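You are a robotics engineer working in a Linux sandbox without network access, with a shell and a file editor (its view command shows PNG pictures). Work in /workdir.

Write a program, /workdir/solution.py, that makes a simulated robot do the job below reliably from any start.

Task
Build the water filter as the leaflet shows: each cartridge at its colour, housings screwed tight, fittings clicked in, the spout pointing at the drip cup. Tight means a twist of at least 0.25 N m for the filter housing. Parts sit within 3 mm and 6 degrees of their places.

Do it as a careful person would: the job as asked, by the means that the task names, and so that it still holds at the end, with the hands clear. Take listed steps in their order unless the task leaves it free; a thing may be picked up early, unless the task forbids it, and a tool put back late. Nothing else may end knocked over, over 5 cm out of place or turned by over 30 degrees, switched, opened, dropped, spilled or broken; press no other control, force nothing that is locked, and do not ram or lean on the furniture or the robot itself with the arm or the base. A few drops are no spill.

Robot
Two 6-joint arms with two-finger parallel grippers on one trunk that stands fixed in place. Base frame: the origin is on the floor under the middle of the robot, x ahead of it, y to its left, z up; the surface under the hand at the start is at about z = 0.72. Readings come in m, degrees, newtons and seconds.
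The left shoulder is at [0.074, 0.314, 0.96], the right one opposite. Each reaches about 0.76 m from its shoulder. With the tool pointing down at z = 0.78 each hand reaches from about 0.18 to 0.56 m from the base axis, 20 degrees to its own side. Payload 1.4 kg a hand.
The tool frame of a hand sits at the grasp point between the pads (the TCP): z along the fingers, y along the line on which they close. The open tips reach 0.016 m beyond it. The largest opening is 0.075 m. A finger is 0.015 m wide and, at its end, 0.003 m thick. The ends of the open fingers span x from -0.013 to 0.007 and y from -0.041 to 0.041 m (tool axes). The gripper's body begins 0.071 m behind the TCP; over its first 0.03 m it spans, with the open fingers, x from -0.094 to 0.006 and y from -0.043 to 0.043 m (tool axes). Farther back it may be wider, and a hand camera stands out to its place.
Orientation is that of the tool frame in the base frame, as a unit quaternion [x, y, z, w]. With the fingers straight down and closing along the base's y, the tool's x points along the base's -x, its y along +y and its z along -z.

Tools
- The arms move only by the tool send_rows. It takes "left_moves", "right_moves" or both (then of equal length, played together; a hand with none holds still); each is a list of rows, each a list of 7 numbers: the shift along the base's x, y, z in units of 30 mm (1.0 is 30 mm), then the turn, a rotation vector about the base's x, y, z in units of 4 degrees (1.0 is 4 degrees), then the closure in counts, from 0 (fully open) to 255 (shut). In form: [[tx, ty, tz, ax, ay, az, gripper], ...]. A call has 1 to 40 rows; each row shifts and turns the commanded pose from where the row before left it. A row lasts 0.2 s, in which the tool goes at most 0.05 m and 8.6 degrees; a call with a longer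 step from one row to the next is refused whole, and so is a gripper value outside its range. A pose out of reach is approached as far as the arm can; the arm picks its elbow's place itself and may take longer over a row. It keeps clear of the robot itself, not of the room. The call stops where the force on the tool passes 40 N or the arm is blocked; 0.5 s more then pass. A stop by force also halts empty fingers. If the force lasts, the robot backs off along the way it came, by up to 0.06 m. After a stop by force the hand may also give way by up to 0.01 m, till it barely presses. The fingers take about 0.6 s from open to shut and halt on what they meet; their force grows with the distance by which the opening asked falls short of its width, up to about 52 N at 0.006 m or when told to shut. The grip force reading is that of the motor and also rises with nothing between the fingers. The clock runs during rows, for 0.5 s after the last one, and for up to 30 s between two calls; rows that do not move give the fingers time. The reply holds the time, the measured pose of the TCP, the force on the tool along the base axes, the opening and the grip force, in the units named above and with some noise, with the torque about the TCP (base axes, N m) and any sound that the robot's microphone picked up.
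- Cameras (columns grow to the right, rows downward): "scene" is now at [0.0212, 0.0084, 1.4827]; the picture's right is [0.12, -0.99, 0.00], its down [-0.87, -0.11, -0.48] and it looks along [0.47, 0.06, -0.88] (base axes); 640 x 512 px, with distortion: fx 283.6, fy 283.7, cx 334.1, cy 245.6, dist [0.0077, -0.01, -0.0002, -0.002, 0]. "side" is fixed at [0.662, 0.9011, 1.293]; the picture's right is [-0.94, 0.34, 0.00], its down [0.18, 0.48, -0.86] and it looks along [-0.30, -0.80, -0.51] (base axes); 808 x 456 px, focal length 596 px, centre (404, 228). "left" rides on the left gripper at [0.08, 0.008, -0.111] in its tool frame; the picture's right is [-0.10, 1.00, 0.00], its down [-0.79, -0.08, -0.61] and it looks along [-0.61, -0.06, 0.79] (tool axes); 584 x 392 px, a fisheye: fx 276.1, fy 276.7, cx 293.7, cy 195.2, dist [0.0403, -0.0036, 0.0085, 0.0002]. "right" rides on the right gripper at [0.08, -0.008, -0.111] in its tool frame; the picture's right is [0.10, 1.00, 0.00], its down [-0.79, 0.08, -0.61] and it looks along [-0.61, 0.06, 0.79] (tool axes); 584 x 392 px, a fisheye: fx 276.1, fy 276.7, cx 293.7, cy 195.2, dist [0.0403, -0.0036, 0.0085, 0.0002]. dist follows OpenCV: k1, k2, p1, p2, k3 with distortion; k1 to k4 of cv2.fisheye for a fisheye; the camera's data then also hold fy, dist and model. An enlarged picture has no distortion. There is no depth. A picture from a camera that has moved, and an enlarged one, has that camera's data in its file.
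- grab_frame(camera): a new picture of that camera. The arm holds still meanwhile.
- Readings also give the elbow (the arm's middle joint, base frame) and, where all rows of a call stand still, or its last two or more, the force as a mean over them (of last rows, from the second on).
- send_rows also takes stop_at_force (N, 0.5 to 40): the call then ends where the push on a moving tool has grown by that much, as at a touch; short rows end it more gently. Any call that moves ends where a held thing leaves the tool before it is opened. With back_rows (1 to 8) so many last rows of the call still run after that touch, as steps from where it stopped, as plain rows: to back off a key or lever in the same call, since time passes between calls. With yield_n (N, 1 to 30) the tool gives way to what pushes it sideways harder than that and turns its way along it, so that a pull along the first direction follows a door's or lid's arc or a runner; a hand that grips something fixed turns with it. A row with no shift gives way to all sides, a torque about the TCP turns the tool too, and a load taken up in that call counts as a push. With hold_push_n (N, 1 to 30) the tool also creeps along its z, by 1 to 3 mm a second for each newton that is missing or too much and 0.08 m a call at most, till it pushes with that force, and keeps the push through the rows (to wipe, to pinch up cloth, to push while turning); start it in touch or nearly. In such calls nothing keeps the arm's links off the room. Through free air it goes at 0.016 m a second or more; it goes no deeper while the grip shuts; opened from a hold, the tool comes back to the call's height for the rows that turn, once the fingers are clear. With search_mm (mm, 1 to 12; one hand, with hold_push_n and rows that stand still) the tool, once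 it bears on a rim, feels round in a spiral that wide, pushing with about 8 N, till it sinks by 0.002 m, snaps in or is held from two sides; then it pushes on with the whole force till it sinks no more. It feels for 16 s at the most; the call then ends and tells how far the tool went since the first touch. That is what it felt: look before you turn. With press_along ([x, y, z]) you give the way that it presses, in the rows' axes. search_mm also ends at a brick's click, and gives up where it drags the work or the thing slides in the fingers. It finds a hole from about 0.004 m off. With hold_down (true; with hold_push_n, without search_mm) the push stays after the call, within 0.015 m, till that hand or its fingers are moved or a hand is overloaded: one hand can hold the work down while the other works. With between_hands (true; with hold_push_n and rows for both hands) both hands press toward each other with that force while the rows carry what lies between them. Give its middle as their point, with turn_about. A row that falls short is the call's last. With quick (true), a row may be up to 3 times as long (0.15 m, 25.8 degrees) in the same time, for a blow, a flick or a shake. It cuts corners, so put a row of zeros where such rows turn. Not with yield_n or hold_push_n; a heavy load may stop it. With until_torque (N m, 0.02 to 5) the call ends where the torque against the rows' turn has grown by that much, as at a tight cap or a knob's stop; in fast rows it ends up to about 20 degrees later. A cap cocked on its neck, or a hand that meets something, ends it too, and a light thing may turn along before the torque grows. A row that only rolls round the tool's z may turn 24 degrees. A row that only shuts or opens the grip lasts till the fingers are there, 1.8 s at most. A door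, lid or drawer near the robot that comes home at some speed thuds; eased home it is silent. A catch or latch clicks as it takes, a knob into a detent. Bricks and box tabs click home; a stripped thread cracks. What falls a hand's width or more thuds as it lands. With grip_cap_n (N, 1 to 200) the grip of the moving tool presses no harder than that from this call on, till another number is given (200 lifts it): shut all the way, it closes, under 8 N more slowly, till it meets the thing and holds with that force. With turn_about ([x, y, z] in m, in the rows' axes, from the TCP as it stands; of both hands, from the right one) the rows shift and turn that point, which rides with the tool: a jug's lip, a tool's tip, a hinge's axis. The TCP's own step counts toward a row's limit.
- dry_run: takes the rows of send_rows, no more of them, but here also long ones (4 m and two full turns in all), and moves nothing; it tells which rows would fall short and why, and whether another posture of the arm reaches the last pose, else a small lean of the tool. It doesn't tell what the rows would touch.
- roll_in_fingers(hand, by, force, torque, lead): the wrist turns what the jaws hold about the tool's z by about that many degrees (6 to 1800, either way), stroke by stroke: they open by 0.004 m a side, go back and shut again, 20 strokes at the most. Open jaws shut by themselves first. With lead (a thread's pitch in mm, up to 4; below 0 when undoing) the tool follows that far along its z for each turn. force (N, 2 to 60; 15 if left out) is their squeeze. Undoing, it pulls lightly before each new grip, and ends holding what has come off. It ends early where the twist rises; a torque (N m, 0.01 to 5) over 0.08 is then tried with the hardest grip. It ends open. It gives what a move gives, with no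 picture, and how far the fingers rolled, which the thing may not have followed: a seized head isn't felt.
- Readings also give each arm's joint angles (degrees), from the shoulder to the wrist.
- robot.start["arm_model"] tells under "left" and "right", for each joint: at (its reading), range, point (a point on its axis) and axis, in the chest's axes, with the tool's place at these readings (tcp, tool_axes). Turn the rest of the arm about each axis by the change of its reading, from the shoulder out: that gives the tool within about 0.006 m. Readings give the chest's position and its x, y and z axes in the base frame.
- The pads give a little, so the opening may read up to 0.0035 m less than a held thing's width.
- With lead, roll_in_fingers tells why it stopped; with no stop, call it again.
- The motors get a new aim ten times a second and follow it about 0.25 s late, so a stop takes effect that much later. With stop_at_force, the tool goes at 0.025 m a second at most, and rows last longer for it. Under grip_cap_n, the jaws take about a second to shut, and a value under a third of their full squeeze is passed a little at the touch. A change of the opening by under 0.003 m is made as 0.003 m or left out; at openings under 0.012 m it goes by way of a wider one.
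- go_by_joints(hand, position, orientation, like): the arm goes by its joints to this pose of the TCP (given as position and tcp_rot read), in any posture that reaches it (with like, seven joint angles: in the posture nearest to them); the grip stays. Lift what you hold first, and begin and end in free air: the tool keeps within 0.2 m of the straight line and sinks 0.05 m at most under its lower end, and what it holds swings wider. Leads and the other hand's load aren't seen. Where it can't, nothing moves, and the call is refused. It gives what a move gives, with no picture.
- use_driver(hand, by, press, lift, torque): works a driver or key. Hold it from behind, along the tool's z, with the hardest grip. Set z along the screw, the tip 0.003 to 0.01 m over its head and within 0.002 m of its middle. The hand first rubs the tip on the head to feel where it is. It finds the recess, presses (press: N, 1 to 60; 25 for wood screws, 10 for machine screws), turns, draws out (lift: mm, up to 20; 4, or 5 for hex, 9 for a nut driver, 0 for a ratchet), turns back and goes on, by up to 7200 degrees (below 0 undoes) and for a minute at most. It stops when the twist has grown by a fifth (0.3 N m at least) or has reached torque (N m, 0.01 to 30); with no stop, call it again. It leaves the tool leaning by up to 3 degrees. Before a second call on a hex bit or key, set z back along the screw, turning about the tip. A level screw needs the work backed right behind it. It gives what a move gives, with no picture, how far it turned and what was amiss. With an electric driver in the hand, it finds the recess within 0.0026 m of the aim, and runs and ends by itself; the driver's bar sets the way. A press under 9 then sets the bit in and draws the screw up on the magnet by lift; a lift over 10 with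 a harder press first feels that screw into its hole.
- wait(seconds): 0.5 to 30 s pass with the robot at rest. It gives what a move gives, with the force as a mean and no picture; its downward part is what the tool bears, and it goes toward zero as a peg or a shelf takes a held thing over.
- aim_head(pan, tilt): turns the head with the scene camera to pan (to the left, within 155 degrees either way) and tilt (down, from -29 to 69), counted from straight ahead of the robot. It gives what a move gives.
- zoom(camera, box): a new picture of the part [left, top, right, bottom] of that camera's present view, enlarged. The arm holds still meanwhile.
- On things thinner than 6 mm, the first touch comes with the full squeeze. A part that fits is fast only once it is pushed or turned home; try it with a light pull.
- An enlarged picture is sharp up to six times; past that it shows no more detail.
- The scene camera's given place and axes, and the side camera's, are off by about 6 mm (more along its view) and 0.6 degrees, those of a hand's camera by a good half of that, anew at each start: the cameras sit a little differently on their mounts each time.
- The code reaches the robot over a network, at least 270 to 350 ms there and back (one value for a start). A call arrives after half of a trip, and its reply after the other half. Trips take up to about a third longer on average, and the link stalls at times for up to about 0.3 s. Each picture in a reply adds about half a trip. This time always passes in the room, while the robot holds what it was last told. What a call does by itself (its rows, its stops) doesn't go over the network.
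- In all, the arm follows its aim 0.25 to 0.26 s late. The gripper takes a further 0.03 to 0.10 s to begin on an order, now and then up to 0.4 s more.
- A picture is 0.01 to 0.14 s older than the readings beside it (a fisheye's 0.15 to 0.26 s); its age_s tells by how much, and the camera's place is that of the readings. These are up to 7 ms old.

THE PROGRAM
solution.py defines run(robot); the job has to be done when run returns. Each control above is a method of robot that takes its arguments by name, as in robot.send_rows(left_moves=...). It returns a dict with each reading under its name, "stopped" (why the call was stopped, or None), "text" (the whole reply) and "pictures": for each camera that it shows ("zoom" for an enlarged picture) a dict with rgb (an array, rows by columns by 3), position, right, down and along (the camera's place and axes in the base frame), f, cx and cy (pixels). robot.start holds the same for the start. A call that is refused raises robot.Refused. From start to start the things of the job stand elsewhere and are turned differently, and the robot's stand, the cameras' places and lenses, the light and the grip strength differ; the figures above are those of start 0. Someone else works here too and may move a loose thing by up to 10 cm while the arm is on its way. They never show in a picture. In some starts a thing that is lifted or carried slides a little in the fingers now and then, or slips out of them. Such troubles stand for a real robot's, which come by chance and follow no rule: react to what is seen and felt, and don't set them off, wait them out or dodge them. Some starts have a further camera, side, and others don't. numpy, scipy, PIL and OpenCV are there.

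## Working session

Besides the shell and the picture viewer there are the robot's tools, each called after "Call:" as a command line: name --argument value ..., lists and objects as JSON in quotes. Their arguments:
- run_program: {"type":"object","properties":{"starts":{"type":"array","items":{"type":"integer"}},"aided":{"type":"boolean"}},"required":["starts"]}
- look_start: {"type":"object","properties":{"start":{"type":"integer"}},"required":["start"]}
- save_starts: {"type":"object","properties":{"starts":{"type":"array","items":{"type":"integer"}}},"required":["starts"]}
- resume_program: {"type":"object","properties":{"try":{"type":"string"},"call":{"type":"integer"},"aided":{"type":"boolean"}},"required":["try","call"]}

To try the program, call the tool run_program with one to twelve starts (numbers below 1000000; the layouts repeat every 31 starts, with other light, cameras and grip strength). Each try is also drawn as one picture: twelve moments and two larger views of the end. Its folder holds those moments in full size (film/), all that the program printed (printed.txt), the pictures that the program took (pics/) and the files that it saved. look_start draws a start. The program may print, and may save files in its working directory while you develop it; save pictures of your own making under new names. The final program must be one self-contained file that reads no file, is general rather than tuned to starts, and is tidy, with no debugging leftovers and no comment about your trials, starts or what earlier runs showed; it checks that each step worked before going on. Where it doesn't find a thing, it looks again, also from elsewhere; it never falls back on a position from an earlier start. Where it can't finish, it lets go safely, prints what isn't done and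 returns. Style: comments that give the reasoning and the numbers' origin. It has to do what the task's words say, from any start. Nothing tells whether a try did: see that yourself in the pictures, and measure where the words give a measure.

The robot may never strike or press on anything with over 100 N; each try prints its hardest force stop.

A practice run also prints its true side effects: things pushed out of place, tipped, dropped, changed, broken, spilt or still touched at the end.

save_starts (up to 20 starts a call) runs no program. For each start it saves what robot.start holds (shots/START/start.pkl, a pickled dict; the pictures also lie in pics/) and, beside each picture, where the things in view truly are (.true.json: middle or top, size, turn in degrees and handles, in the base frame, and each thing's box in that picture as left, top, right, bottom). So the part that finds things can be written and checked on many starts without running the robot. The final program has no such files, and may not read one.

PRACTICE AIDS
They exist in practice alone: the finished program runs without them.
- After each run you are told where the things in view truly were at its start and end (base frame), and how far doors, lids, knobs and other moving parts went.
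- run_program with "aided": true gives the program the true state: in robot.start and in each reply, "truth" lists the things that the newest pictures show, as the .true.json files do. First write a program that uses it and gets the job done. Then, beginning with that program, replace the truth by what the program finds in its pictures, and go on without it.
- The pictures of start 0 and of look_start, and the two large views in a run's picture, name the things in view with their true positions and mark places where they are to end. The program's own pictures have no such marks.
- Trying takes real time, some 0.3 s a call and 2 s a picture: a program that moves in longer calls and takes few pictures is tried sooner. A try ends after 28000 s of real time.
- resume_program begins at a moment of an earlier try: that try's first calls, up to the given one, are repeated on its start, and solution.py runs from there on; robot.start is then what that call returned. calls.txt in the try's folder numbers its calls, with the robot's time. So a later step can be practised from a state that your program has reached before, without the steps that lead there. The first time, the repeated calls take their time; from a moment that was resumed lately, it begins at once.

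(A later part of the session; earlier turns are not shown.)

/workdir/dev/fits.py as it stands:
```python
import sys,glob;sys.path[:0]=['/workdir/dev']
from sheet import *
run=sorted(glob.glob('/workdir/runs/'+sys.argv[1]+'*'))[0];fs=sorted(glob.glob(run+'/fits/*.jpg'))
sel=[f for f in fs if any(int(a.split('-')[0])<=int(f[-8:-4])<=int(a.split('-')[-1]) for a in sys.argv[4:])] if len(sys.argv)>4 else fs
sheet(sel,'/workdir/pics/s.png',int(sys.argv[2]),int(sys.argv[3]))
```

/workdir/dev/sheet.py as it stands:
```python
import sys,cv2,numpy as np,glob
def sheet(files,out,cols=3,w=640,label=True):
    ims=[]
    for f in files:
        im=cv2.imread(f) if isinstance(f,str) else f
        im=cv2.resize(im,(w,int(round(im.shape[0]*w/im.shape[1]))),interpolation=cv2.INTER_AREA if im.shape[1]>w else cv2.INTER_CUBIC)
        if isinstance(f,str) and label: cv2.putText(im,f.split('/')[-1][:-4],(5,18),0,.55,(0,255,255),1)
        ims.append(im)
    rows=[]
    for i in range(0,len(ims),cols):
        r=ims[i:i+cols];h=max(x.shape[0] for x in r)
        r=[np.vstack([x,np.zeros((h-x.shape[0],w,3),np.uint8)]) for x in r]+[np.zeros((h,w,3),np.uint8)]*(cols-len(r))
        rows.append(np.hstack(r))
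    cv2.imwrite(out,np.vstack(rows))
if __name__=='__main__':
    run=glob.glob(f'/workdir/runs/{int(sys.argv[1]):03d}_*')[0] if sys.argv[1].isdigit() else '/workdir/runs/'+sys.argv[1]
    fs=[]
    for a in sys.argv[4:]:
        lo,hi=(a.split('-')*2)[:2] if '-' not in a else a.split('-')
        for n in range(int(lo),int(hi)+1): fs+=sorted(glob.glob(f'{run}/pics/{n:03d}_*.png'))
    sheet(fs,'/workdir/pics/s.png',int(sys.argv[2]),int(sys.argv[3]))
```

```bash
cd /workdir && ./n 046_start71 630 950 'land|down|base' | cut -c1-170
```

```text
#630 grip 17.3 19.1 [-0.3 -0.5 0.8 0 0.2 -0.1]
#632 held 0.55 n 116 [0.7 -0.9 -2.4 -1.1 -2.9 -0.2]
#635 held 0.77 n 114 [0.1 0.1 0.6 0.5 -0.1 0.1]
#642 held 0.83 n 126 [-0.1 0.4 1 1.5 0.1 0.1]
#644 at [0.6 -0.5 7.7] [-0.1 -0.1] [1.7 0.3 0]
#645 held 0.90 n 126 [-0.1 0.1 0 0.8 0 0.1]
#645 at [0.8 -0.4 7.7] [-0.8 -0.1] [1.7 0.3 0]
#649 seated drip grid 0.92 159 [1.2 -1.8 -0.1] [0.2 0.2] -0.07
#649 CHECKPOINT install knob 112 cpu 109
#649 stops knob 192 6.57 97 193
#649 target False [0.4 0.2 0.7] 12 8
#649 PLAN knob 2.19 right 17 35
#654 loose 0.79 n 112 [0.9 1.5 1 0.3 -0.1 0.6] 0.4 [0.7]
#658 grip 26.2 43.5 [0.9 1.9 0.1 0 -0.1 -0.1]
#660 held 0.61 n 57 [-2.1 -15.3 -5.7 2.2 -0.5 0.9]
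#660 TROUBLE advance it is not seen in the fingers
#661 held 0.76 n 55 [0.4 -0.6 0.3 -0.2 0 0]
#663 held 0.75 n 55 [0 -0.1 -0.1 0 0 0]
#668 loose 0.85 n 112 [0.1 -0.9 1 0 -0.1 0.1] 0.36 [0.8]
#668 stops inlet nipple 132 11.56 104 133
#668 target False [0.3 0.1 0.7] 5 5
#668 PLAN inlet nipple 3.37 right 12 0
#672 loose 0.99 n 91 [-0.4 0.7 2.1 0.5 -0.1 -0.5] 1.0 [0.6]
#675 grip 18.7 43.6 [0.4 0.9 0.1 0.1 0 0.1]
#677 held 0.91 n 67 [0.6 1.6 -0.5 0.4 -0.1 0.1]
#677 noway 7.35 [2.1 0.5] [71.5 75.5 -50.6 64.9 -30.3 -84.2] [-12.3 32.8 34.4 18.7 -30.5 -93.7]
#677 TROUBLE advance no free way
#678 held 0.93 n 67 [0 0 0 0 0 -0.1]
#682 held 0.94 n 67 [0 0 0 -0.2 -0.1 0]
#687 loose 0.99 n 91 [-0.2 -0.6 2.3 0.2 0.1 0.4] 1.0 [0.5]
#687 stops knob 192 5.62 99 193
#687 target False [0.3 0.2 0.7] 9 8
#687 PLAN knob 0.95 right 16 34
#691 loose 0.81 n 102 [-0.2 0.4 1.4 0.2 -0.1 0.1] 0.68 [0.7]
#694 grip 26.5 43.9 [-0.6 0.1 1.1 0 0.1 0.2]
#696 held 0.74 n 68 [-0.9 -0.1 0.3 0.1 0 0.1]
#699 held 0.71 n 69 [0.1 0.2 -0.2 -0.1 0.1 -0.1]
#704 loose 0.86 n 104 [-0.7 0.6 1 0.1 0 -0.1] 0.61 [0.7]
#704 target True [0.5 0.1 0.8] 17 8
#704 PLAN knob 1.6 left 12 33
#710 loose 0.98 n 90 [-1.9 0.4 0.1 -0.4 0.2 -0.1] 1.0 [0.7]
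#714 grip 26.5 43.0 [-0.3 0.2 -1.9 0.1 0.3 0.1]
#716 held 0.97 n 67 [-0.5 -0.3 -0.6 -0.5 0.2 -0.1]
#719 held 0.99 n 67 [0 -0.3 0 0.1 0.1 0]
#724 held 0.99 n 67 [0.1 0.1 0 -0.1 -0.1 0]
#726 at [0.3 -0.6 2.3] [-0.1 0.1] [3 -0.2 -0.7]
#727 held 0.98 n 46 [0 -0.2 0.1 -0.5 0.1 0]
#727 at [0.5 -0.6 2.3] [-0.6 0.2] [3 -0.2 -0.7]
#729 push 8 [-0.4 -0.8 6.3] False None
#730 REPLY None [[-0.05, 0.18, -0.05]] {"left joints allow a turn about the tool's z of": [50.0, -190.0], 'heard': 'snap'}
#730 push 14 [-2.2 -0.4 12.6] True None
#734 seated knob 0.91 70 [-0.2 0 0.2] [-0.1 -0.2] -0.0
#734 CHECKPOINT install inlet nipple -112 cpu 124
#734 stops inlet nipple 132 8.33 107 133
#734 target False [0.3 -0.2 0.7] 19 5
#734 PLAN inlet nipple 0.76 right 2 18
#739 loose 0.86 n 111 [0.3 1.6 3 1.1 0.2 0.2] 1.0 [0.5]
#742 grip 18.7 43.3 [0.9 -0.2 -0.1 -0.2 0.2 0]
#744 held 0.81 n 73 [0.2 1 0.9 3.2 1 0]
#747 held 0.84 n 73 [0.1 0.3 -0.1 0.8 -0.2 -0.1]
#752 loose 0.90 n 109 [-1 1.5 2.4 -0.7 0.1 0.3] 1.0 [0.5]
#752 stops inlet nipple 132 6.03 133 -9999
#752 target True [0.5 -0.2 0.8] 20 5
#752 PLAN inlet nipple 4.53 right 11 0
#756 loose 0.92 n 91 [0.2 0.4 2 -0.3 -0.1 -0.3] 1.0 [0.5]
#759 grip 18.7 43.0 [0.4 0.3 1.1 0.1 -0.1 -0.1]
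#761 held 0.79 n 67 [0.2 -0.2 -0.5 0.1 0 0.1]
#765 held 0.91 n 67 [0 0.3 0 0.2 -0.1 0]
#768 held 0.91 n 67 [0 0.1 0 0.1 -0.1 0]
#770 at [1.6 0.5 4.2] [-0.3 0.1] [-4 0.6 0.2]
#771 held 0.84 n 49 [0 -0.8 0 -0.3 -0.1 0]
#771 at [2.4 0.6 4.1] [-0.6 0] [-4 0.6 0.2]
#773 push 8 [-2.5 -0.3 7.5] False None
#774 push 14 [1.3 -0.6 12.8] False None
#775 push 20 [-1.6 0.7 18.4] False None
#776 REPLY None [[0.37, -0.03, 0.0]] {"right joints allow a turn about the tool's z of": [210.0, -30.0], 'heard': 'snap'}
#776 push 25 [-1 -0.4 24.7] True None
#780 seated inlet nipple 0.93 55 [-3 -0.3 0] [0.9 0.4] -0.0
#780 CHECKPOINT install spout 45 cpu 130
#780 stops spout 12 5.26 13 -9999
#780 target True [0.5 0 0.8] 36 19
#780 PLAN spout 3.76 right 259 0
#784 block 0.93 n 180 [-0.7 0.4 0.6 -0.3 0 -0.1]
#784 loose 0.78 n 149 [0 0.1 -0.3 0.4 0.2 -0.1] 1.0 []
#787 grip 8.5 51.4 [-0.3 -0.4 -1.1 0.1 0.1 0.3]
#789 held 0.78 n 128 [8.6 -25.6 1.4 -7.1 -5.1 1.1]
#789 TROUBLE advance it is not seen in the fingers
#790 held 0.72 n 153 [0.7 2.7 -16.4 8.3 -1.8 -2.7]
#792 held 0.85 n 129 [1 0.7 -0.9 0.4 -0.5 0.5]
#793 block 0.91 n 180 [1.9 1.1 0 0.6 -0.1 -0.1]
#796 held 0.90 n 132 [0.6 0.4 -0.8 0.3 -0.5 0.1]
#797 block 0.94 n 180 [0.6 0.6 -0.2 0 0 0.1]
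#798 at [-1.1 1.2 15.7] [0.4 -0.3] [-0.2 -0.3 2.5]
#799 at [-1.6 2 15.6] [0.7 -0.5] [-1.2 -0.1 2.7]
#800 at [-2.2 2.4 15.5] [1.1 -0.9] [-1.5 1.1 3.2]
#801 at [-2.3 2.1 15.6] [1.4 -1.2] [1.9 -1.3 2.9]
#803 held 0.88 n 133 [0.1 0.2 -0.5 0.1 -0.1 0.1]
#804 block 0.93 n 179 [0.7 -0.3 0.2 0 0 0]
#806 held 0.90 n 130 [0.1 0.1 -0.2 0.1 -0.1 0]
#807 block 0.95 n 182 [0.2 0.7 0.2 0 0 0.1]
#808 at [-1.3 2.2 14.6] [0.2 -0.3] [-0.4 0.2 2.3]
#809 at [-1.4 2.4 14.3] [0.8 -0.7] [-2.1 0.9 2.4]
#810 at [-2.3 2.2 14.5] [0.9 -1.4] [-0.6 -0.1 1.4]
#811 at [-0.4 1.5 14.6] [1 -1.4] [-1.2 0.1 2.8]
#812 at [0.4 -0.2 14.5] [1 -1.6] [-1.3 1.8 1.8]
#813 at [0.3 -0.3 14.6] [0.9 -1.2] [0.4 -0.9 2]
#815 held 0.90 n 132 [0 0.1 -0.2 -0.1 0 0.1]
#816 block 0.93 n 181 [0.6 -0.1 -0.5 0 0 0]
#819 held 0.85 n 133 [0 0 -0.1 -0.1 0 0]
#820 block 0.94 n 180 [-0.1 -0.6 0.4 0 0 -0.1]
#821 at [-1 2.8 14] [0.3 -0.3] [-3.4 0.1 4.5]
#822 at [-2.6 2.3 14.3] [0.7 -0.8] [-1.1 -1.1 2.4]
#823 at [-2.4 2.2 14.4] [1.1 -1.5] [0.9 -0.8 2.1]
#824 at [-0.5 1.6 14.4] [1 -1.3] [1.5 -0.1 3.1]
#825 TROUBLE advance it does not go in
#826 held 0.94 n 119 [-2.6 -3.3 5 1.2 -0.9 2.1]
#829 held 0.93 n 121 [2.6 -0.5 -3.4 0.2 1.4 0.2]
#830 block 0.96 n 163 [-0.1 -0.8 0.3 -0.3 0.2 -0.1]
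#832 held 0.95 n 121 [-0.1 0.1 0 0 0.1 -0.1]
#833 block 0.95 n 165 [0 0.8 0.2 0 -0.1 0.1]
#834 at [-4.6 -0.4 15.2] [0.9 -0.1] [-6.1 0.2 3.2]
#835 at [-6.3 -0.8 15.6] [1.8 0] [-0.9 -0.4 1.5]
#837 held 0.93 n 121 [-0.1 0 0 0 0.1 0]
#838 block 0.96 n 162 [1.2 -1.4 0.1 0 0 -0.2]
#840 held 0.99 n 123 [-0.1 0.1 -0.1 0.1 0.1 0]
#841 block 0.96 n 165 [0 0.6 -0.2 0 0 0]
#842 at [-5.3 -1.6 15.6] [0.9 0.1] [1 -0.3 4.3]
#843 at [-6.4 -1 15.5] [2.1 0.4] [-1.7 -0.2 3]
#845 held 0.95 n 123 [-0.3 0 0 0 0.2 0]
#846 block 0.95 n 165 [1.2 -0.5 0.1 -0.1 -0.1 0]
#848 held 0.91 n 123 [0.1 0 0 0 -0.2 0]
#849 block 0.95 n 162 [-0.1 -0.3 0.1 0.1 0 0]
#850 at [-1.7 -0.7 7.5] [0.3 0] [-0.5 -0.9 -1.2]
#851 held 0.98 n 103 [0.1 0 -0.3 0.1 0.1 0]
#851 at [-1.8 -0.8 7.3] [0.1 0.1] [-0.5 -0.9 -1.2]
#854 stops spout 12 5.17 13 -9999
#854 target True [0.5 0 0.8] 13 19
#854 PLAN spout 3.67 right 259 0
#857 block 0.86 n 170 [-0.3 0.4 -0.4 0 0 0]
#857 loose 0.79 n 157 [-0.4 -0.2 -0.4 -0.6 -1 -2.7] 1.0 []
#860 grip 8.5 51.0 [0.9 -0.7 -0.5 0 -0.3 0.2]
#862 held 0.63 n 117 [-14.7 2.5 8.1 2.7 11.9 2.2]
#865 held 0.77 n 120 [0.5 4.8 -1.1 3.8 -0.7 -0.7]
#870 held 0.75 n 117 [0.5 3.8 1.3 2.1 -0.4 0]
#872 at [-6.4 7.2 12.9] [1.5 -1.5] [0 0.2 -0.7]
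#873 at [-6.8 2.3 14.1] [2 -1.6] [-6.3 -1.8 -1.7]
#875 held 0.73 n 116 [0 3 1.3 1.4 0 0]
#882 held 0.71 n 119 [-0.1 -0.9 0.6 -0.6 0 0]
#884 at [-6.2 5.6 23.7] [1.5 -1.8] [-6.2 -3.3 0.4]
#885 at [-2.7 3 23.9] [1.6 -2.1] [2.5 0.5 4.1]
#887 held 0.71 n 124 [-0.5 -0.1 0.5 0.2 0.2 -0.5]
#890 held 0.74 n 125 [0.4 -0.6 0.1 -0.1 -0.3 -0.1]
#892 at [-6.1 6.4 24.7] [1.4 -1.6] [6 2.7 4.3]
#893 at [-4.4 5.5 24.5] [2.2 -2.3] [7.4 1.2 4.6]
#894 TROUBLE advance it does not go in
#895 held 0.61 n 126 [-0.8 -9.2 -4.9 -11.2 1 -1.2]
#899 held 0.60 n 124 [4.3 -0.4 1.5 -0.1 -2.1 0.3]
#900 block 0.93 n 124 [-0.9 -0.1 0.1 -0.2 0.1 -0.1]
#904 held 0.60 n 124 [-1.4 1.4 -0.7 0.8 0.9 0]
#905 block 0.87 n 137 [-0.2 -0.8 0.1 -0.1 -0.2 -0.1]
#906 at [-10.6 -4.5 19.2] [2.1 0.9] [-0.7 0 3.8]
#908 held 0.64 n 125 [13.6 -8.9 2.8 -5.1 -7 0.7]
#909 block 0.88 n 130 [3.3 -1.1 0.1 0 0 0.1]
#911 held 0.68 n 127 [-1.1 0.9 -0.4 0.5 0.6 0]
#912 block 0.90 n 137 [-0.2 0.4 0 0 0.1 0.1]
#913 at [-10.4 -4.7 20.3] [2.2 0.7] [-0.4 0.1 4.6]
#915 held 0.66 n 105 [21.9 -13.8 5.8 -7.2 -11.9 1.8]
#916 block 0.85 n 138 [5.3 -3 0.2 0 0 0]
#919 held 0.66 n 113 [8.4 -7.8 -12.7 0 2.5 1.1]
#919 TROUBLE advance it is not seen in the fingers
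#920 held 0.60 n 108 [14.7 -7.6 -2.8 -1.6 -2.9 1.8]
#923 held 0.59 n 123 [0.9 0.4 2.2 0.2 -0.7 -1.2]
#924 block 0.83 n 181 [0.1 0.9 -0.7 0.3 0 0.2]
#926 held 0.67 n 136 [-1 -0.5 0.3 -0.3 0.5 -0.5]
#927 block 0.81 n 184 [0 -0.2 0.3 0.2 0.1 0]
#928 at [0.1 1.1 8.7] [0.1 0] [0.5 -0.5 -1.6]
#929 held 0.73 n 94 [29 9 16 5.7 -19.3 0]
#929 at [-30.3 3.2 24.6] [19.7 -1.7] [0.5 -0.5 -1.6]
#931 held 0.75 n 90 [17.5 7.4 11.3 6.2 -17.1 1]
#932 block 0.77 n 146 [-0.1 1.1 0.1 -0.1 0 0.1]
#938 held 0.79 n 79 [-5.3 -2.1 -1.5 0.6 -1.3 0.8]
#939 block 0.87 n 105 [-1.8 -1.6 0.4 -0.2 0.3 -0.2]
#940 at [0.1 0.3 7.7] [0.2 0.1] [2.3 0.4 -0.4]
#941 held 0.83 n 81 [-1.2 -0.5 -0.2 -0.2 0.5 0]
#941 at [1.4 0.3 7.4] [-0.4 0] [2.3 0.4 -0.4]
#944 stops spout 12 6.4 13 -9999
#944 target True [0.5 0 0.8] 13 19
#944 PLAN spout 4.9 right 259 0
#947 block 0.78 n 194 [1.8 0.9 -0.9 0.1 -0.2 0.1]
#947 loose 0.23 n 191 [-0.9 1.4 -0.1 1.4 -1.8 20.7] 1.0 []
#947 TROUBLE advance it is not where it was
```

```bash
cd /workdir && python3 dev/fits.py 046_start71 4 400 784 789 790 792 857 862 865 870 895 929 941 947 2>&1 | tail -1
```

```text
(no output)
```

View /workdir/pics/s.png

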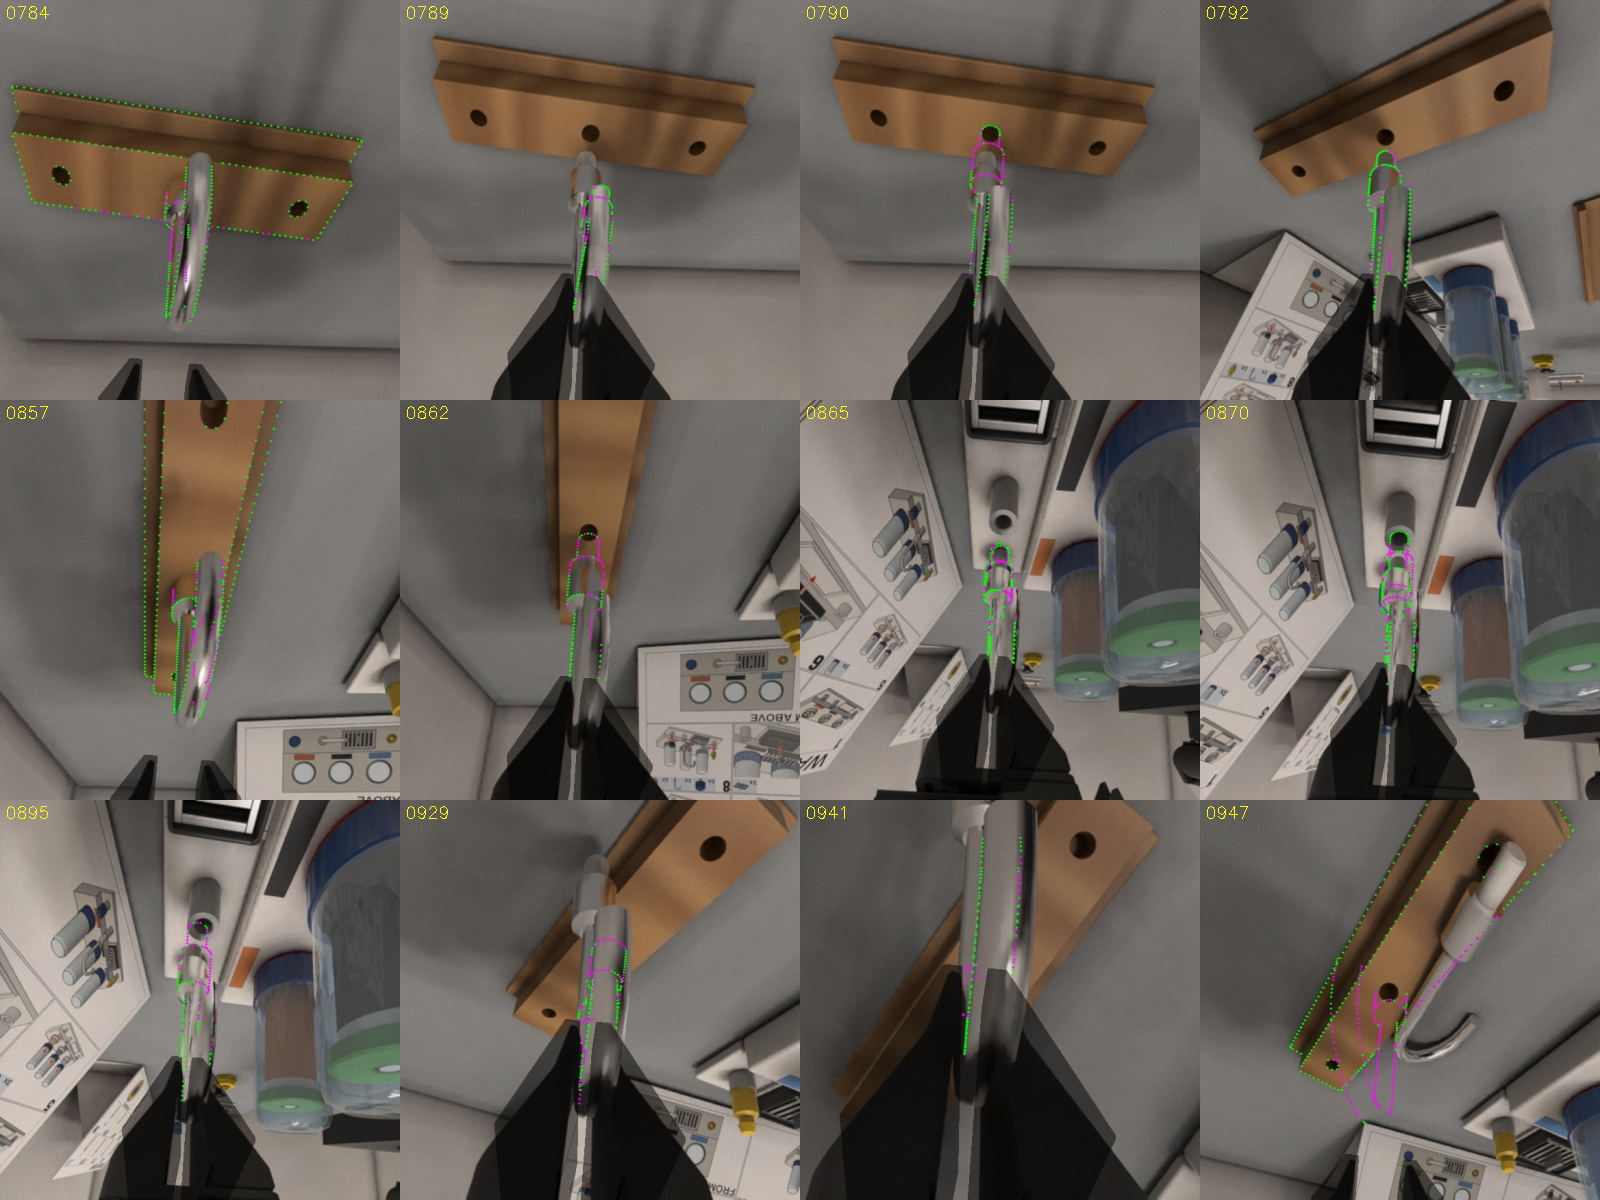

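```bash
cd /workdir && grep -n "def spout_shape" -A22 src/d_shapes.py; for r in runs/0{35,40,46}_start*; do awk -v r=$r '/PLAN spout/{printf "\n%s g%s:", substr(r,6), $7; p=1} /CHECKPOINT/{p=0} p&&/ held /{ $0=$0; gsub(/\[ */,"[");printf " h%s[%.0f %.0f %.0f]", $5, substr($10,2),$11,$12} p&&/ at /{gsub(/\[ */,"["); printf " at%.0f",$6} p&&/snap/{printf " SNAP"} p&&/TROUBLE/{printf " !!"}' $r/notes.txt; done | cut -c1-260
```

```text
144:def spout_shape():
145-    """The outlet lies along x."""
146-    s = Shape(2)
147-    stem(s, 6.15, SPOUT_STEM)
148-    bend = [(28.4 - 28.4 * np.cos(a), 0, 85 + 28.4 * np.sin(a)) for a in np.linspace(0, np.pi, 13)]
149-    path = [(0, 0, 28)] + bend + [(56.8, 0, 70)]
150-    for p, q in zip(path, path[1:]):
151-        s.flank(p, q, 4.7, 4.7, ANY)
152-    s.rim(9.7, 22.6, (0.7, 0.7), (1, 0), ANY, ANY, (-1, 0))
153-    s.flank((0, 0, 1), (0, 0, 21), 9.7, 9.7, ANY)
154-    s.rim(9.7, 0, (0, -1), (1, 0), ANY, NONE, (-1, 1))
155-    s.drum(9.7, 0, 22.6, METAL)
156-    s.drum(4.7, 22.6, 88, METAL)
157-    s.drum(4.7, 70, 88, METAL, at=(56.8, 0))
158-    for p in bend[1::2]:
159-        s.box(np.subtract(p, 3.5), np.add(p, 3.5), METAL)
160-    s.clarity = 0.85
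161-    return s.close()
162-
163-
164-def block_shape():
165-    s = Shape(4)
166-    for k in (1, -1):

035_start10 g144: h0.99[1 -2 -0] h0.91[0 -1 1] h0.99[-0 -0 0] at10 h0.97[0 -0 0] at10 SNAP
035_start14 g154: h0.99[-1 1 1] h0.80[0 -1 1] h0.84[0 1 -0] at10 h0.96[-0 -5 6] at15 at9 h1.00[0 -0 0] at9 SNAP
035_start18 g154: h0.98[-0 0 1] h0.83[0 0 -0] h0.92[0 -0 0] at9 h0.89[-0 -0 0] at9 SNAP
035_start40 g259: h1.01[1 -4 -4] h0.94[-0 3 -5] h0.97[-0 0 -0] at9 h0.92[1 -0 0] at9 at0 at0 at0 !! h0.88[0 -0 0] h0.97[-2 5 7] h0.91[0 -0 -0] at15 h0.84[-0 0 -0] at15 at15 h0.83[-0 0 0] at15 at15 h0.84[-0 0 0] at15 at10 h0.84[0 -0 -0] at10
035_start40 g259: h0.90[1 -4 -4] h0.96[-0 3 -4] h0.88[-0 0 -0] at7 h0.98[1 -5 6] at13 at15 h0.91[0 -0 1] at15 at14 h0.87[-0 -1 0] at14 at0 at0 at0 !! h0.86[-1 0 -0] h0.94[-0 -0 0] h0.92[-0 -0 0] at15 h0.95[-0 0 -1] at14 at15 h1.01[-0 0 0] at15 at15 h0.99[-0 -0
035_start40 g259: h0.94[2 -2 -1] h0.88[0 0 -1] h0.97[0 -3 4] at8 h0.97[0 -0 -0] at7 at-0 SNAP
035_start43 g214: h1.07[-1 1 4] h1.03[-0 -0 1] h1.05[-0 0 0] at22 at22 h1.03[-4 5 1] h1.12[0 0 -0] at23 at22 h1.18[-7 10 1] h0.81[0 -0 0] at24 !! h0.69[-4 7 -7] !! h0.62[0 -0 1] !! h0.69[0 -0 0] !! h0.74[0 0 0] !! h0.66[0 0 0] !! h0.71[0 -0 -0] !! h0.76[0 -0 0
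035_start5 g154: h1.07[0 1 2] h1.02[0 -0 0] h1.03[0 -0 0] at10 h1.05[0 -1 1] at10 SNAP
035_start50 g144: h0.98[0 -1 1] h0.91[0 -0 0] h0.88[-0 -0 0] at9 h0.99[0 -1 1] at10 SNAP
035_start6 g154: h0.98[0 1 -0] h0.82[0 -0 0] h0.85[-0 -2 2] at9 h0.96[-0 -0 0] at10 SNAP
035_start7 g154: h1.02[0 -1 1] h1.01[0 -0 1] h1.02[0 -1 1] at8 h1.03[0 -0 0] at8 SNAP
040_start21 g154: h1.01[2 -1 1] h0.94[0 -0 0] h0.92[0 -0 0] at9 h0.93[-0 -1 1] at10 SNAP
040_start22 g154: h1.01[0 -0 1] h0.87[0 -0 0] h0.83[0 -0 0] at8 h0.95[1 -4 5] at13 at8 h0.97[0 -0 0] at9 SNAP
040_start24 g154: h1.03[1 0 1] h1.00[0 -1 1] h0.96[0 0 0] at9 h1.06[-0 -1 1] at9 SNAP
040_start39 g154: h1.03[1 0 0] h0.92[0 -1 1] h0.90[-0 -0 0] at10 h0.98[0 -3 4] at14 at6 h1.04[-0 -0 0] at6 SNAP
040_start47 g209: h0.91[0 -7 -7]
040_start47 g269: h0.88[2 -4 -4] h0.99[0 -2 2] h0.98[0 0 -0] at15 h1.02[-0 -0 -0] at15 at14 h0.95[1 3 -0] at14 !!
040_start47 g254: !! !! !! !! !! !! !! !!
040_start74 g219: h0.74[4 -8 1]
040_start74 g289: h0.92[0 -1 0] h0.96[-0 1 -1] h0.94[-0 0 -0] at15 h1.03[-1 1 -1] at14 at14 h0.99[0 -1 0] at15 !!
040_start74 g284: !! !! !! !! !! !! !! !!
046_start105 g219: h0.84[1 -11 -4]
046_start105 g289: h0.84[0 -2 -0] h1.02[-0 2 -2] h0.89[0 1 -1] at15 at15 at15 at15 h0.98[-0 -0 -1] h0.94[0 1 -0] at14 at14 at14 at14 at14 at14 h0.99[-0 -2 -0] h0.97[0 0 0] at14 at14 at14 at14 at14 at14 !! h1.01[-0 -4 1] h0.88[0 -0 0] h0.88[-0 -0 -0] at16 h0.91
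046_start105 g289: h0.99[1 -1 0] h0.97[1 0 -0] h0.95[0 0 -0] at8 h0.87[-0 -0 -0] at8 at8 h0.84[0 -0 0] at8 SNAP
046_start27 g154: h0.98[1 -0 0] h0.94[0 -1 1] h0.87[0 -0 0] at8 h0.91[-0 -1 1] at9 SNAP
046_start28 g154: h0.99[1 -1 0] h1.04[0 -0 0] h0.94[-0 -0 0] at8 h1.02[0 -3 3] at12 at6 h1.03[0 1 -1] at5 SNAP
046_start30 g154: h1.05[0 -1 1] h0.97[0 -0 0] h0.92[-0 0 0] at7 h1.02[-0 -1 1] at8 SNAP
046_start51 g154: h1.01[1 -1 2] h0.99[0 -2 3] h0.94[-0 0 -0] at20 at20 at20 h0.87[-0 -0 0] h0.94[-0 -0 0] at6 h1.01[0 -1 1] at7 at6 h1.02[0 -0 0] at6 SNAP
046_start56 g144: h0.97[0 0 1] h1.05[0 -0 0] h0.99[0 -2 2] at7 h0.96[0 0 -0] at7 at-0 SNAP
046_start57 g154: h1.05[1 0 -0] h1.02[-0 0 -0] h1.05[0 -0 1] at8 h1.03[0 -1 1] at9 SNAP
046_start71 g259: h0.78[9 -26 1] !! h0.72[1 3 -16] h0.85[1 1 -1] h0.90[1 0 -1] at16 at16 at16 at16 h0.88[0 0 -0] h0.90[0 0 -0] at15 at14 at15 at15 at15 at15 h0.90[0 0 -0] h0.85[-0 0 -0] at14 at14 at14 at14 !! h0.94[-3 -3 5] h0.93[3 -1 -3] h0.95[-0 0 0] at15 at
046_start71 g259: h0.63[-15 2 8] h0.77[1 5 -1] h0.75[1 4 1] at13 at14 h0.73[-0 3 1] h0.71[-0 -1 1] at24 at24 h0.71[-0 -0 0] h0.74[0 -1 0] at25 at24 !! h0.61[-1 -9 -5] h0.60[4 -0 2] h0.60[-1 1 -1] at19 h0.64[14 -9 3] h0.68[-1 1 -0] at20 h0.66[22 -14 6] h0.66[8 
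046_start71 g259: !! !! !! !! !!
046_start78 g264: h0.93[-0 -1 0]
046_start78 g264: h0.97[-2 -0 1]
046_start78 g274: h1.03[0 0 1] h1.10[0 -0 -0] h1.03[-0 -0 -0] at16 at10 h1.04[0 0 -0] at10 at0 SNAP
046_start79 g154: h0.95[0 1 -0] h1.01[0 -2 3] h1.04[-0 -0 0] at5 h1.12[-0 -0 0] at6 SNAP
```

```bash
cd /workdir && sed -n '/^class Outline/,$p' src/c_fit.py
```

```text
class Outline:
    """The edges of a shape as a view should show them, and how a nudge of the shape moves them."""

    def __init__(self, view, shape, T, most=400):
        points, tangents, inner, mix, shown = shape.seen_from(apply(inv(T), view.eye))
        points = apply(T, points)
        self.possible = int(shown.sum())
        shown[shown] = view.shows(points[shown])
        self.index = np.flatnonzero(shown)
        self.count = len(self.index)
        if self.count > most:
            self.index = self.index[np.linspace(0, self.count - 1, most).astype(int)]
        points, self.mix = points[self.index], mix[self.index]
        self.view = view
        self.pixels = view.project(points)
        R = view.T[:3, :3]
        depth = (points - view.eye) @ R[:, 2]
        xy = (self.pixels - view.centre) / view.f
        move = (R.T[None, :2] - xy[:, :, None] * R[:, 2]) * (view.f / depth)[:, None, None]
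        along, inward = (np.einsum("nij,nj->ni", move, v[self.index] @ T[:3, :3].T)
                         for v in (tangents, inner))
        normal = unit(along)[:, ::-1] * [1, -1]
        self.normal = normal * np.where((normal * inward).sum(1) < 0, -1, 1)[:, None]
        # The shapes are good to about 0.2 mm, which is more than a pixel in a close view.
        self.grain = max(1.0, 0.2 * MM * view.f / np.median(depth)) if self.count else 1.0
        self.motion = np.concatenate([move, np.cross((points - T[:3, 3])[:, None], move)], 2)

    def steps(self, pixels, level):
        """Height of the expected step at the given places (one row of them for each edge point)."""
        grid = (pixels / 2 ** level).astype(np.float32)
        mixes = MIXES[self.mix] / 4096
        step = sum(np.einsum("nkc,nc->nk", cv2.remap(g, grid, None, cv2.INTER_LINEAR),
                             mixes * self.normal[:, i:i + 1].astype(np.float32))
                   for i, g in enumerate(self.view.slope(level)))
        return np.where((self.mix == ANY)[:, None], np.abs(step), np.maximum(step, 0))

    def match(self, reach):
        """Distance to the best edge across each edge point, and how clear that edge is."""
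        level = int(np.clip(np.log2(reach / 4), 0, 3))
        offsets = np.linspace(-reach - 2 ** level, reach + 2 ** level, 25)
        step = self.steps(self.pixels[:, None] + offsets[:, None] * self.normal[:, None], level)
        peak = (step[:, 1:-1] >= step[:, :-2]) & (step[:, 1:-1] > step[:, 2:])
        clear = step[:, 1:-1] / (step[:, 1:-1] + HALF_STEP) * peak
        k = np.argmax(clear * np.exp(-(offsets[1:-1] / reach) ** 2), axis=1)
        n = np.arange(len(k))
        left, top, right = step[n, k], step[n, k + 1], step[n, k + 2]
        between = np.clip(0.5 * (left - right) / np.minimum(left - 2 * top + right, -1e-6), -1, 1)
        return offsets[k + 1] + between * (offsets[1] - offsets[0]), clear[n, k]


class Fit:
    """A fitted pose T with its covariance; `support` is the share of edges found where it puts them."""

    def __init__(self, T, cov, support=0.0, count=0, share=0.0):
        self.T, self.cov, self.support, self.count, self.share = T, cov, support, count, share


def search(view, shape, T, cov):
    """Coarse stage of a fit: random nudges drawn ever closer round the best ones so far."""
    draw = np.random.default_rng(0)
    prior, information = T, inv(cov)
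    for _ in range(7):
        outline = Outline(view, shape, T, most=120)
        if outline.count < 8:
            break
        width = np.sqrt(np.einsum("nia,ab,nib->", outline.motion, cov, outline.motion) / len(outline.mix))
        if width < 1.5:
            break
        nudges = draw.standard_normal((500, 6)) @ np.linalg.cholesky(cov).T
        nudges[0] = 0
        pixels = outline.pixels[:, None] + (outline.motion @ nudges.T).transpose(0, 2, 1)
        step = outline.steps(pixels, int(np.clip(np.log2(width / 3), 0, 3)))
        total = nudges + difference(T, prior)
        score = (step / (step + 2 * HALF_STEP)).mean(0) - 0.002 * ((total @ information) * total).sum(1)
        best = nudges[np.argsort(-score)[:12]]
        T = nudged(T, best[:3].mean(0))
        cov = 0.2 * cov + 0.8 * np.cov(best.T)
    return T


def fit(view, shape, prior, cov):
    """The pose near the prior (uncertain by cov) at which the shape's edges meet those of the picture."""
    found = refine(view, shape, search(view, shape, prior, cov), prior, cov)
    return max([found] + [refine(view, shape, found.T @ twin, prior, cov) for twin in shape.twins],
               key=lambda f: f.support)


def refine(view, shape, T, prior, cov):
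    """Fine stage of a fit: robust least squares on the distances to the nearest edges."""
    information = inv(cov)
    for reach in (6, 4, 3, 2, 2):
        outline = Outline(view, shape, T)
        if outline.count < 8:
            return Fit(prior, cov)
        reach *= outline.grain
        gap, clear = outline.match(reach)
        J = np.einsum("ni,nia->na", outline.normal, outline.motion)
        away = difference(T, prior)
        d = np.zeros(6)
        for _ in range(4):
            # Neighbouring points err together, so all of them count as about 60 readings to 0.5 px.
            weight = clear / (1 + ((gap - J @ d) / (0.35 * reach)) ** 2) * min(1, 60 / len(gap))
            weight /= (0.5 * outline.grain) ** 2
            total = (J.T * weight) @ J + information
            d = np.linalg.solve(total, (J.T * weight) @ gap - information @ away)
        T = nudged(T, d)
    found = (np.abs(gap - J @ d) < 1.2 * outline.grain) & (clear > 0.25)
    return Fit(T, inv(total), float(found.mean()) / shape.clarity, outline.count, outline.count / outline.possible)
```

```bash
cd /workdir && ./n 046_start29 1598 1700 'land|down|base' | cut -c1-170; ./n 046_start29 1000 1125 'land|down|base' | cut -c1-150; ls runs/046_start29/survey* runs/046_start29/ck | tr '\n' ' '; cat dev/x33.py
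```

```text
#1598 push 14 [-4.6 -3.6 14.1] False None
#1599 REPLY stopped in row 9 (right hand): the arm was blocked
#1600 push 20 [4 2.9 -3.2] False stopped in row 9 (right hand): the arm was blocked
#1603 TROUBLE advance it does not click in
#1603 PLAN inlet nipple 0.68 left 42 20
#1609 loose 0.78 n 105 [0.4 -0.3 0.6 -3.8 2.4 0.1] 1.0 [0.8]
#1612 grip 12.9 40.4 [-0.5 -1 -0.5 0 0 -0.1]
#1613 held 0.89 n 70 [0.3 -0.2 1.2 -0.5 -0.3 0]
#1614 push 8 [-4.6 1.6 6.2] False None
#1615 push 14 [0.8 -0.4 12.9] False None
#1616 push 20 [-2.3 1.9 18.2] False None
#1617 REPLY None [[0.05, 0.15, -0.03]] {"left joints allow a turn about the tool's z of": [20.0, -220.0], 'heard': 'snap', 'stops so far': 1
#1617 push 25 [2.6 -1.6 23.1] True None
#1621 seated inlet nipple 0.7 105 [0.8 -0.1 1] [-1.2 0.2] 0.0
#1621 CHECKPOINT install knob 112 cpu 892
#1621 stops knob 192 6.09 95 193
#1621 target False [0.3 0.2 0.7] 6 12
#1621 PLAN knob 1.66 right 37 2
#1626 loose 0.00 n 88 [-7.5 -2.5 -0.6 0 0.1 0] 0.0 [0]
#1626 TROUBLE advance it is not where it was
#1672 target True [0.4 -0.1 0.8] 0 12
#1672 TROUBLE advance no grip serves for the knob
#1676 target True [0.4 -0.1 0.8] 0 12
#1676 TROUBLE advance no grip serves for the knob
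#1682 target True [0.4 -0.1 0.8] 0 12
#1682 TROUBLE advance no grip serves for the knob
#1690 target True [0.4 -0.1 0.8] 0 12
#1690 TROUBLE advance no grip serves for the knob
#1694 target True [0.4 -0.1 0.8] 0 12
#1694 TROUBLE advance no grip serves for the knob
#1000 held 0.85 n 72 [0 0 0 0 0 0]
#1001 under 0.94 n 140 [0.9 0.5 -0.6 0.1 0 0.1]
#1002 at [-0.1 -0.7 0.9] [0 0.2] [-0.2 -0.3 -1.4]
#1003 held 0.92 n 62 [-0.1 0 0.3 -0.8 1.1 0]
#1003 at [-0.1 -0.8 1.1] [-0.8 1.2] [-0.2 -0.3 -1.4]
#1007 seated spacer disc 1.0 65 [-2.4 2.4 -1.6] [-0.3 0.6] 0.0
#1007 CHECKPOINT install spacer disc 88 cpu 824
#1007 target True [0.5 -0.1 0.9] 7 11
#1007 PLAN spacer disc 1.51 right 6 32
#1011 loose 0.72 n 43 [-1.4 0.6 -0.5 1.1 2 0] 0.75 []
#1015 grip 44.6 16.1 [0.2 -0.6 -0.2 -0.1 -0.1 0]
#1017 held 0.52 n 66 [16.1 -19.7 -12.7 2.5 11.9 0.8]
#1017 TROUBLE advance it is not seen in the fingers
#1018 held 0.52 n 73 [1.1 -1.1 -0.2 0.1 0 0]
#1022 held 0.46 n 71 [-0.2 0 0.1 -0.4 0.4 0]
#1027 loose 0.47 n 90 [0.3 1.5 -0.7 2.6 -0.4 0] 0.36 []
#1027 TROUBLE advance it is not where it was
#1105 TROUBLE advance the spacer disc is not found
#1109 target True [0.5 -0.1 0.9] 8 11
#1109 PLAN spacer disc 0.98 right 5 5
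#1112 loose 0.63 n 95 [0.2 0.8 -0.1 0.5 0.1 0] 0.6 []
#1115 grip 44.4 16.3 [0.8 0.4 -0.5 0 0 0.1]
#1117 held 0.55 n 71 [0.9 0.4 -0.2 0.4 1.1 0]
#1120 held 0.51 n 71 [-0.1 -0.1 0.3 0.2 -0.3 0]
#1121 under 0.78 n 152 [1.1 0.2 -0.5 0.2 -0.2 0]
#1123 held 0.52 n 71 [0 0 -0.2 -0.3 0.5 0]
#1124 under 0.88 n 123 [1.1 0.3 -0.7 0.1 0 0]
#1125 at [-0.3 -2 0.3] [-0.2 0.2] [-10.6 -4.7 -2.3]
runs/046_start29/survey_0079.pkl runs/046_start29/survey_0114.pkl runs/046_start29/survey_0160.pkl runs/046_start29/survey_0198.pkl runs/046_start29/survey_0236.pkl runs/046_start29/survey_0274.pkl runs/046_start29/survey_0312.pkl runs/046_start29/survey_0350.pkl runs/046_start29/survey_0388.pkl runs/046_start29/survey_0423.pkl runs/046_start29/survey_0458.pkl runs/046_start29/survey_0496.pkl runs/046_start29/survey_0531.pkl runs/046_start29/survey_0569.pkl runs/046_start29/survey_0607.pkl runs/046_start29/survey_0642.pkl runs/046_start29/survey_0680.pkl runs/046_start29/survey_0718.pkl runs/046_start29/survey_0756.pkl runs/046_start29/survey_0794.pkl runs/046_start29/survey_1073.pkl runs/046_start29/survey_1105.pkl runs/046_start29/survey_1672.pkl runs/046_start29/survey_1740.pkl  runs/046_start29/ck: 0000.pkl 0006.pkl 0041.pkl 0794.pkl 0829.pkl 0856.pkl 0882.pkl 0907.pkl 0929.pkl 0961.pkl 0984.pkl 1007.pkl 1130.pkl 1242.pkl 1295.pkl 1328.pkl 1394.pkl 1450.pkl 1502.pkl 1526.pkl 1556.pkl 1621.pkl 1750.pkl "x33.py RUN CK KINDNAME : crops of the survey views round a thing"
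import sys;sys.path[:0]=['/workdir/dev']
from off import *
job=restore(None,sys.argv[1]+'/ck/'+sys.argv[2]+'.pkl');k=[t for t in job.world.things if t.kind.name==sys.argv[3]][0]
ims=[]
for f in sorted(glob.glob('/workdir/runs/'+sys.argv[1]+'/survey_*.pkl'))[:1]:
  for r in pickle.load(open(f,'rb')):
    v=View(r['pic'],r['T'])
    if not v.shows(k.centre[None])[0]: continue
    c=v.project(k.centre[None])[0];im=v.rgb[...,::-1].copy();S=4;h=45
    M=np.array([[S,0,S*(h-c[0])],[0,S,S*(h-c[1])]]);im=cv2.warpAffine(im,M,(2*h*S,2*h*S),flags=cv2.INTER_CUBIC)
    o=Outline(v,k.shape,k.T,most=1000)
    for u in (o.pixels if o.count else []): cv2.circle(im,tuple((M@[*u,1]).astype(int).tolist()),1,(0,255,0),-1)
    ims.append(im)
cv2.imwrite('/workdir/pics/s.png',np.hstack(ims[:5]));print(len(ims))
```

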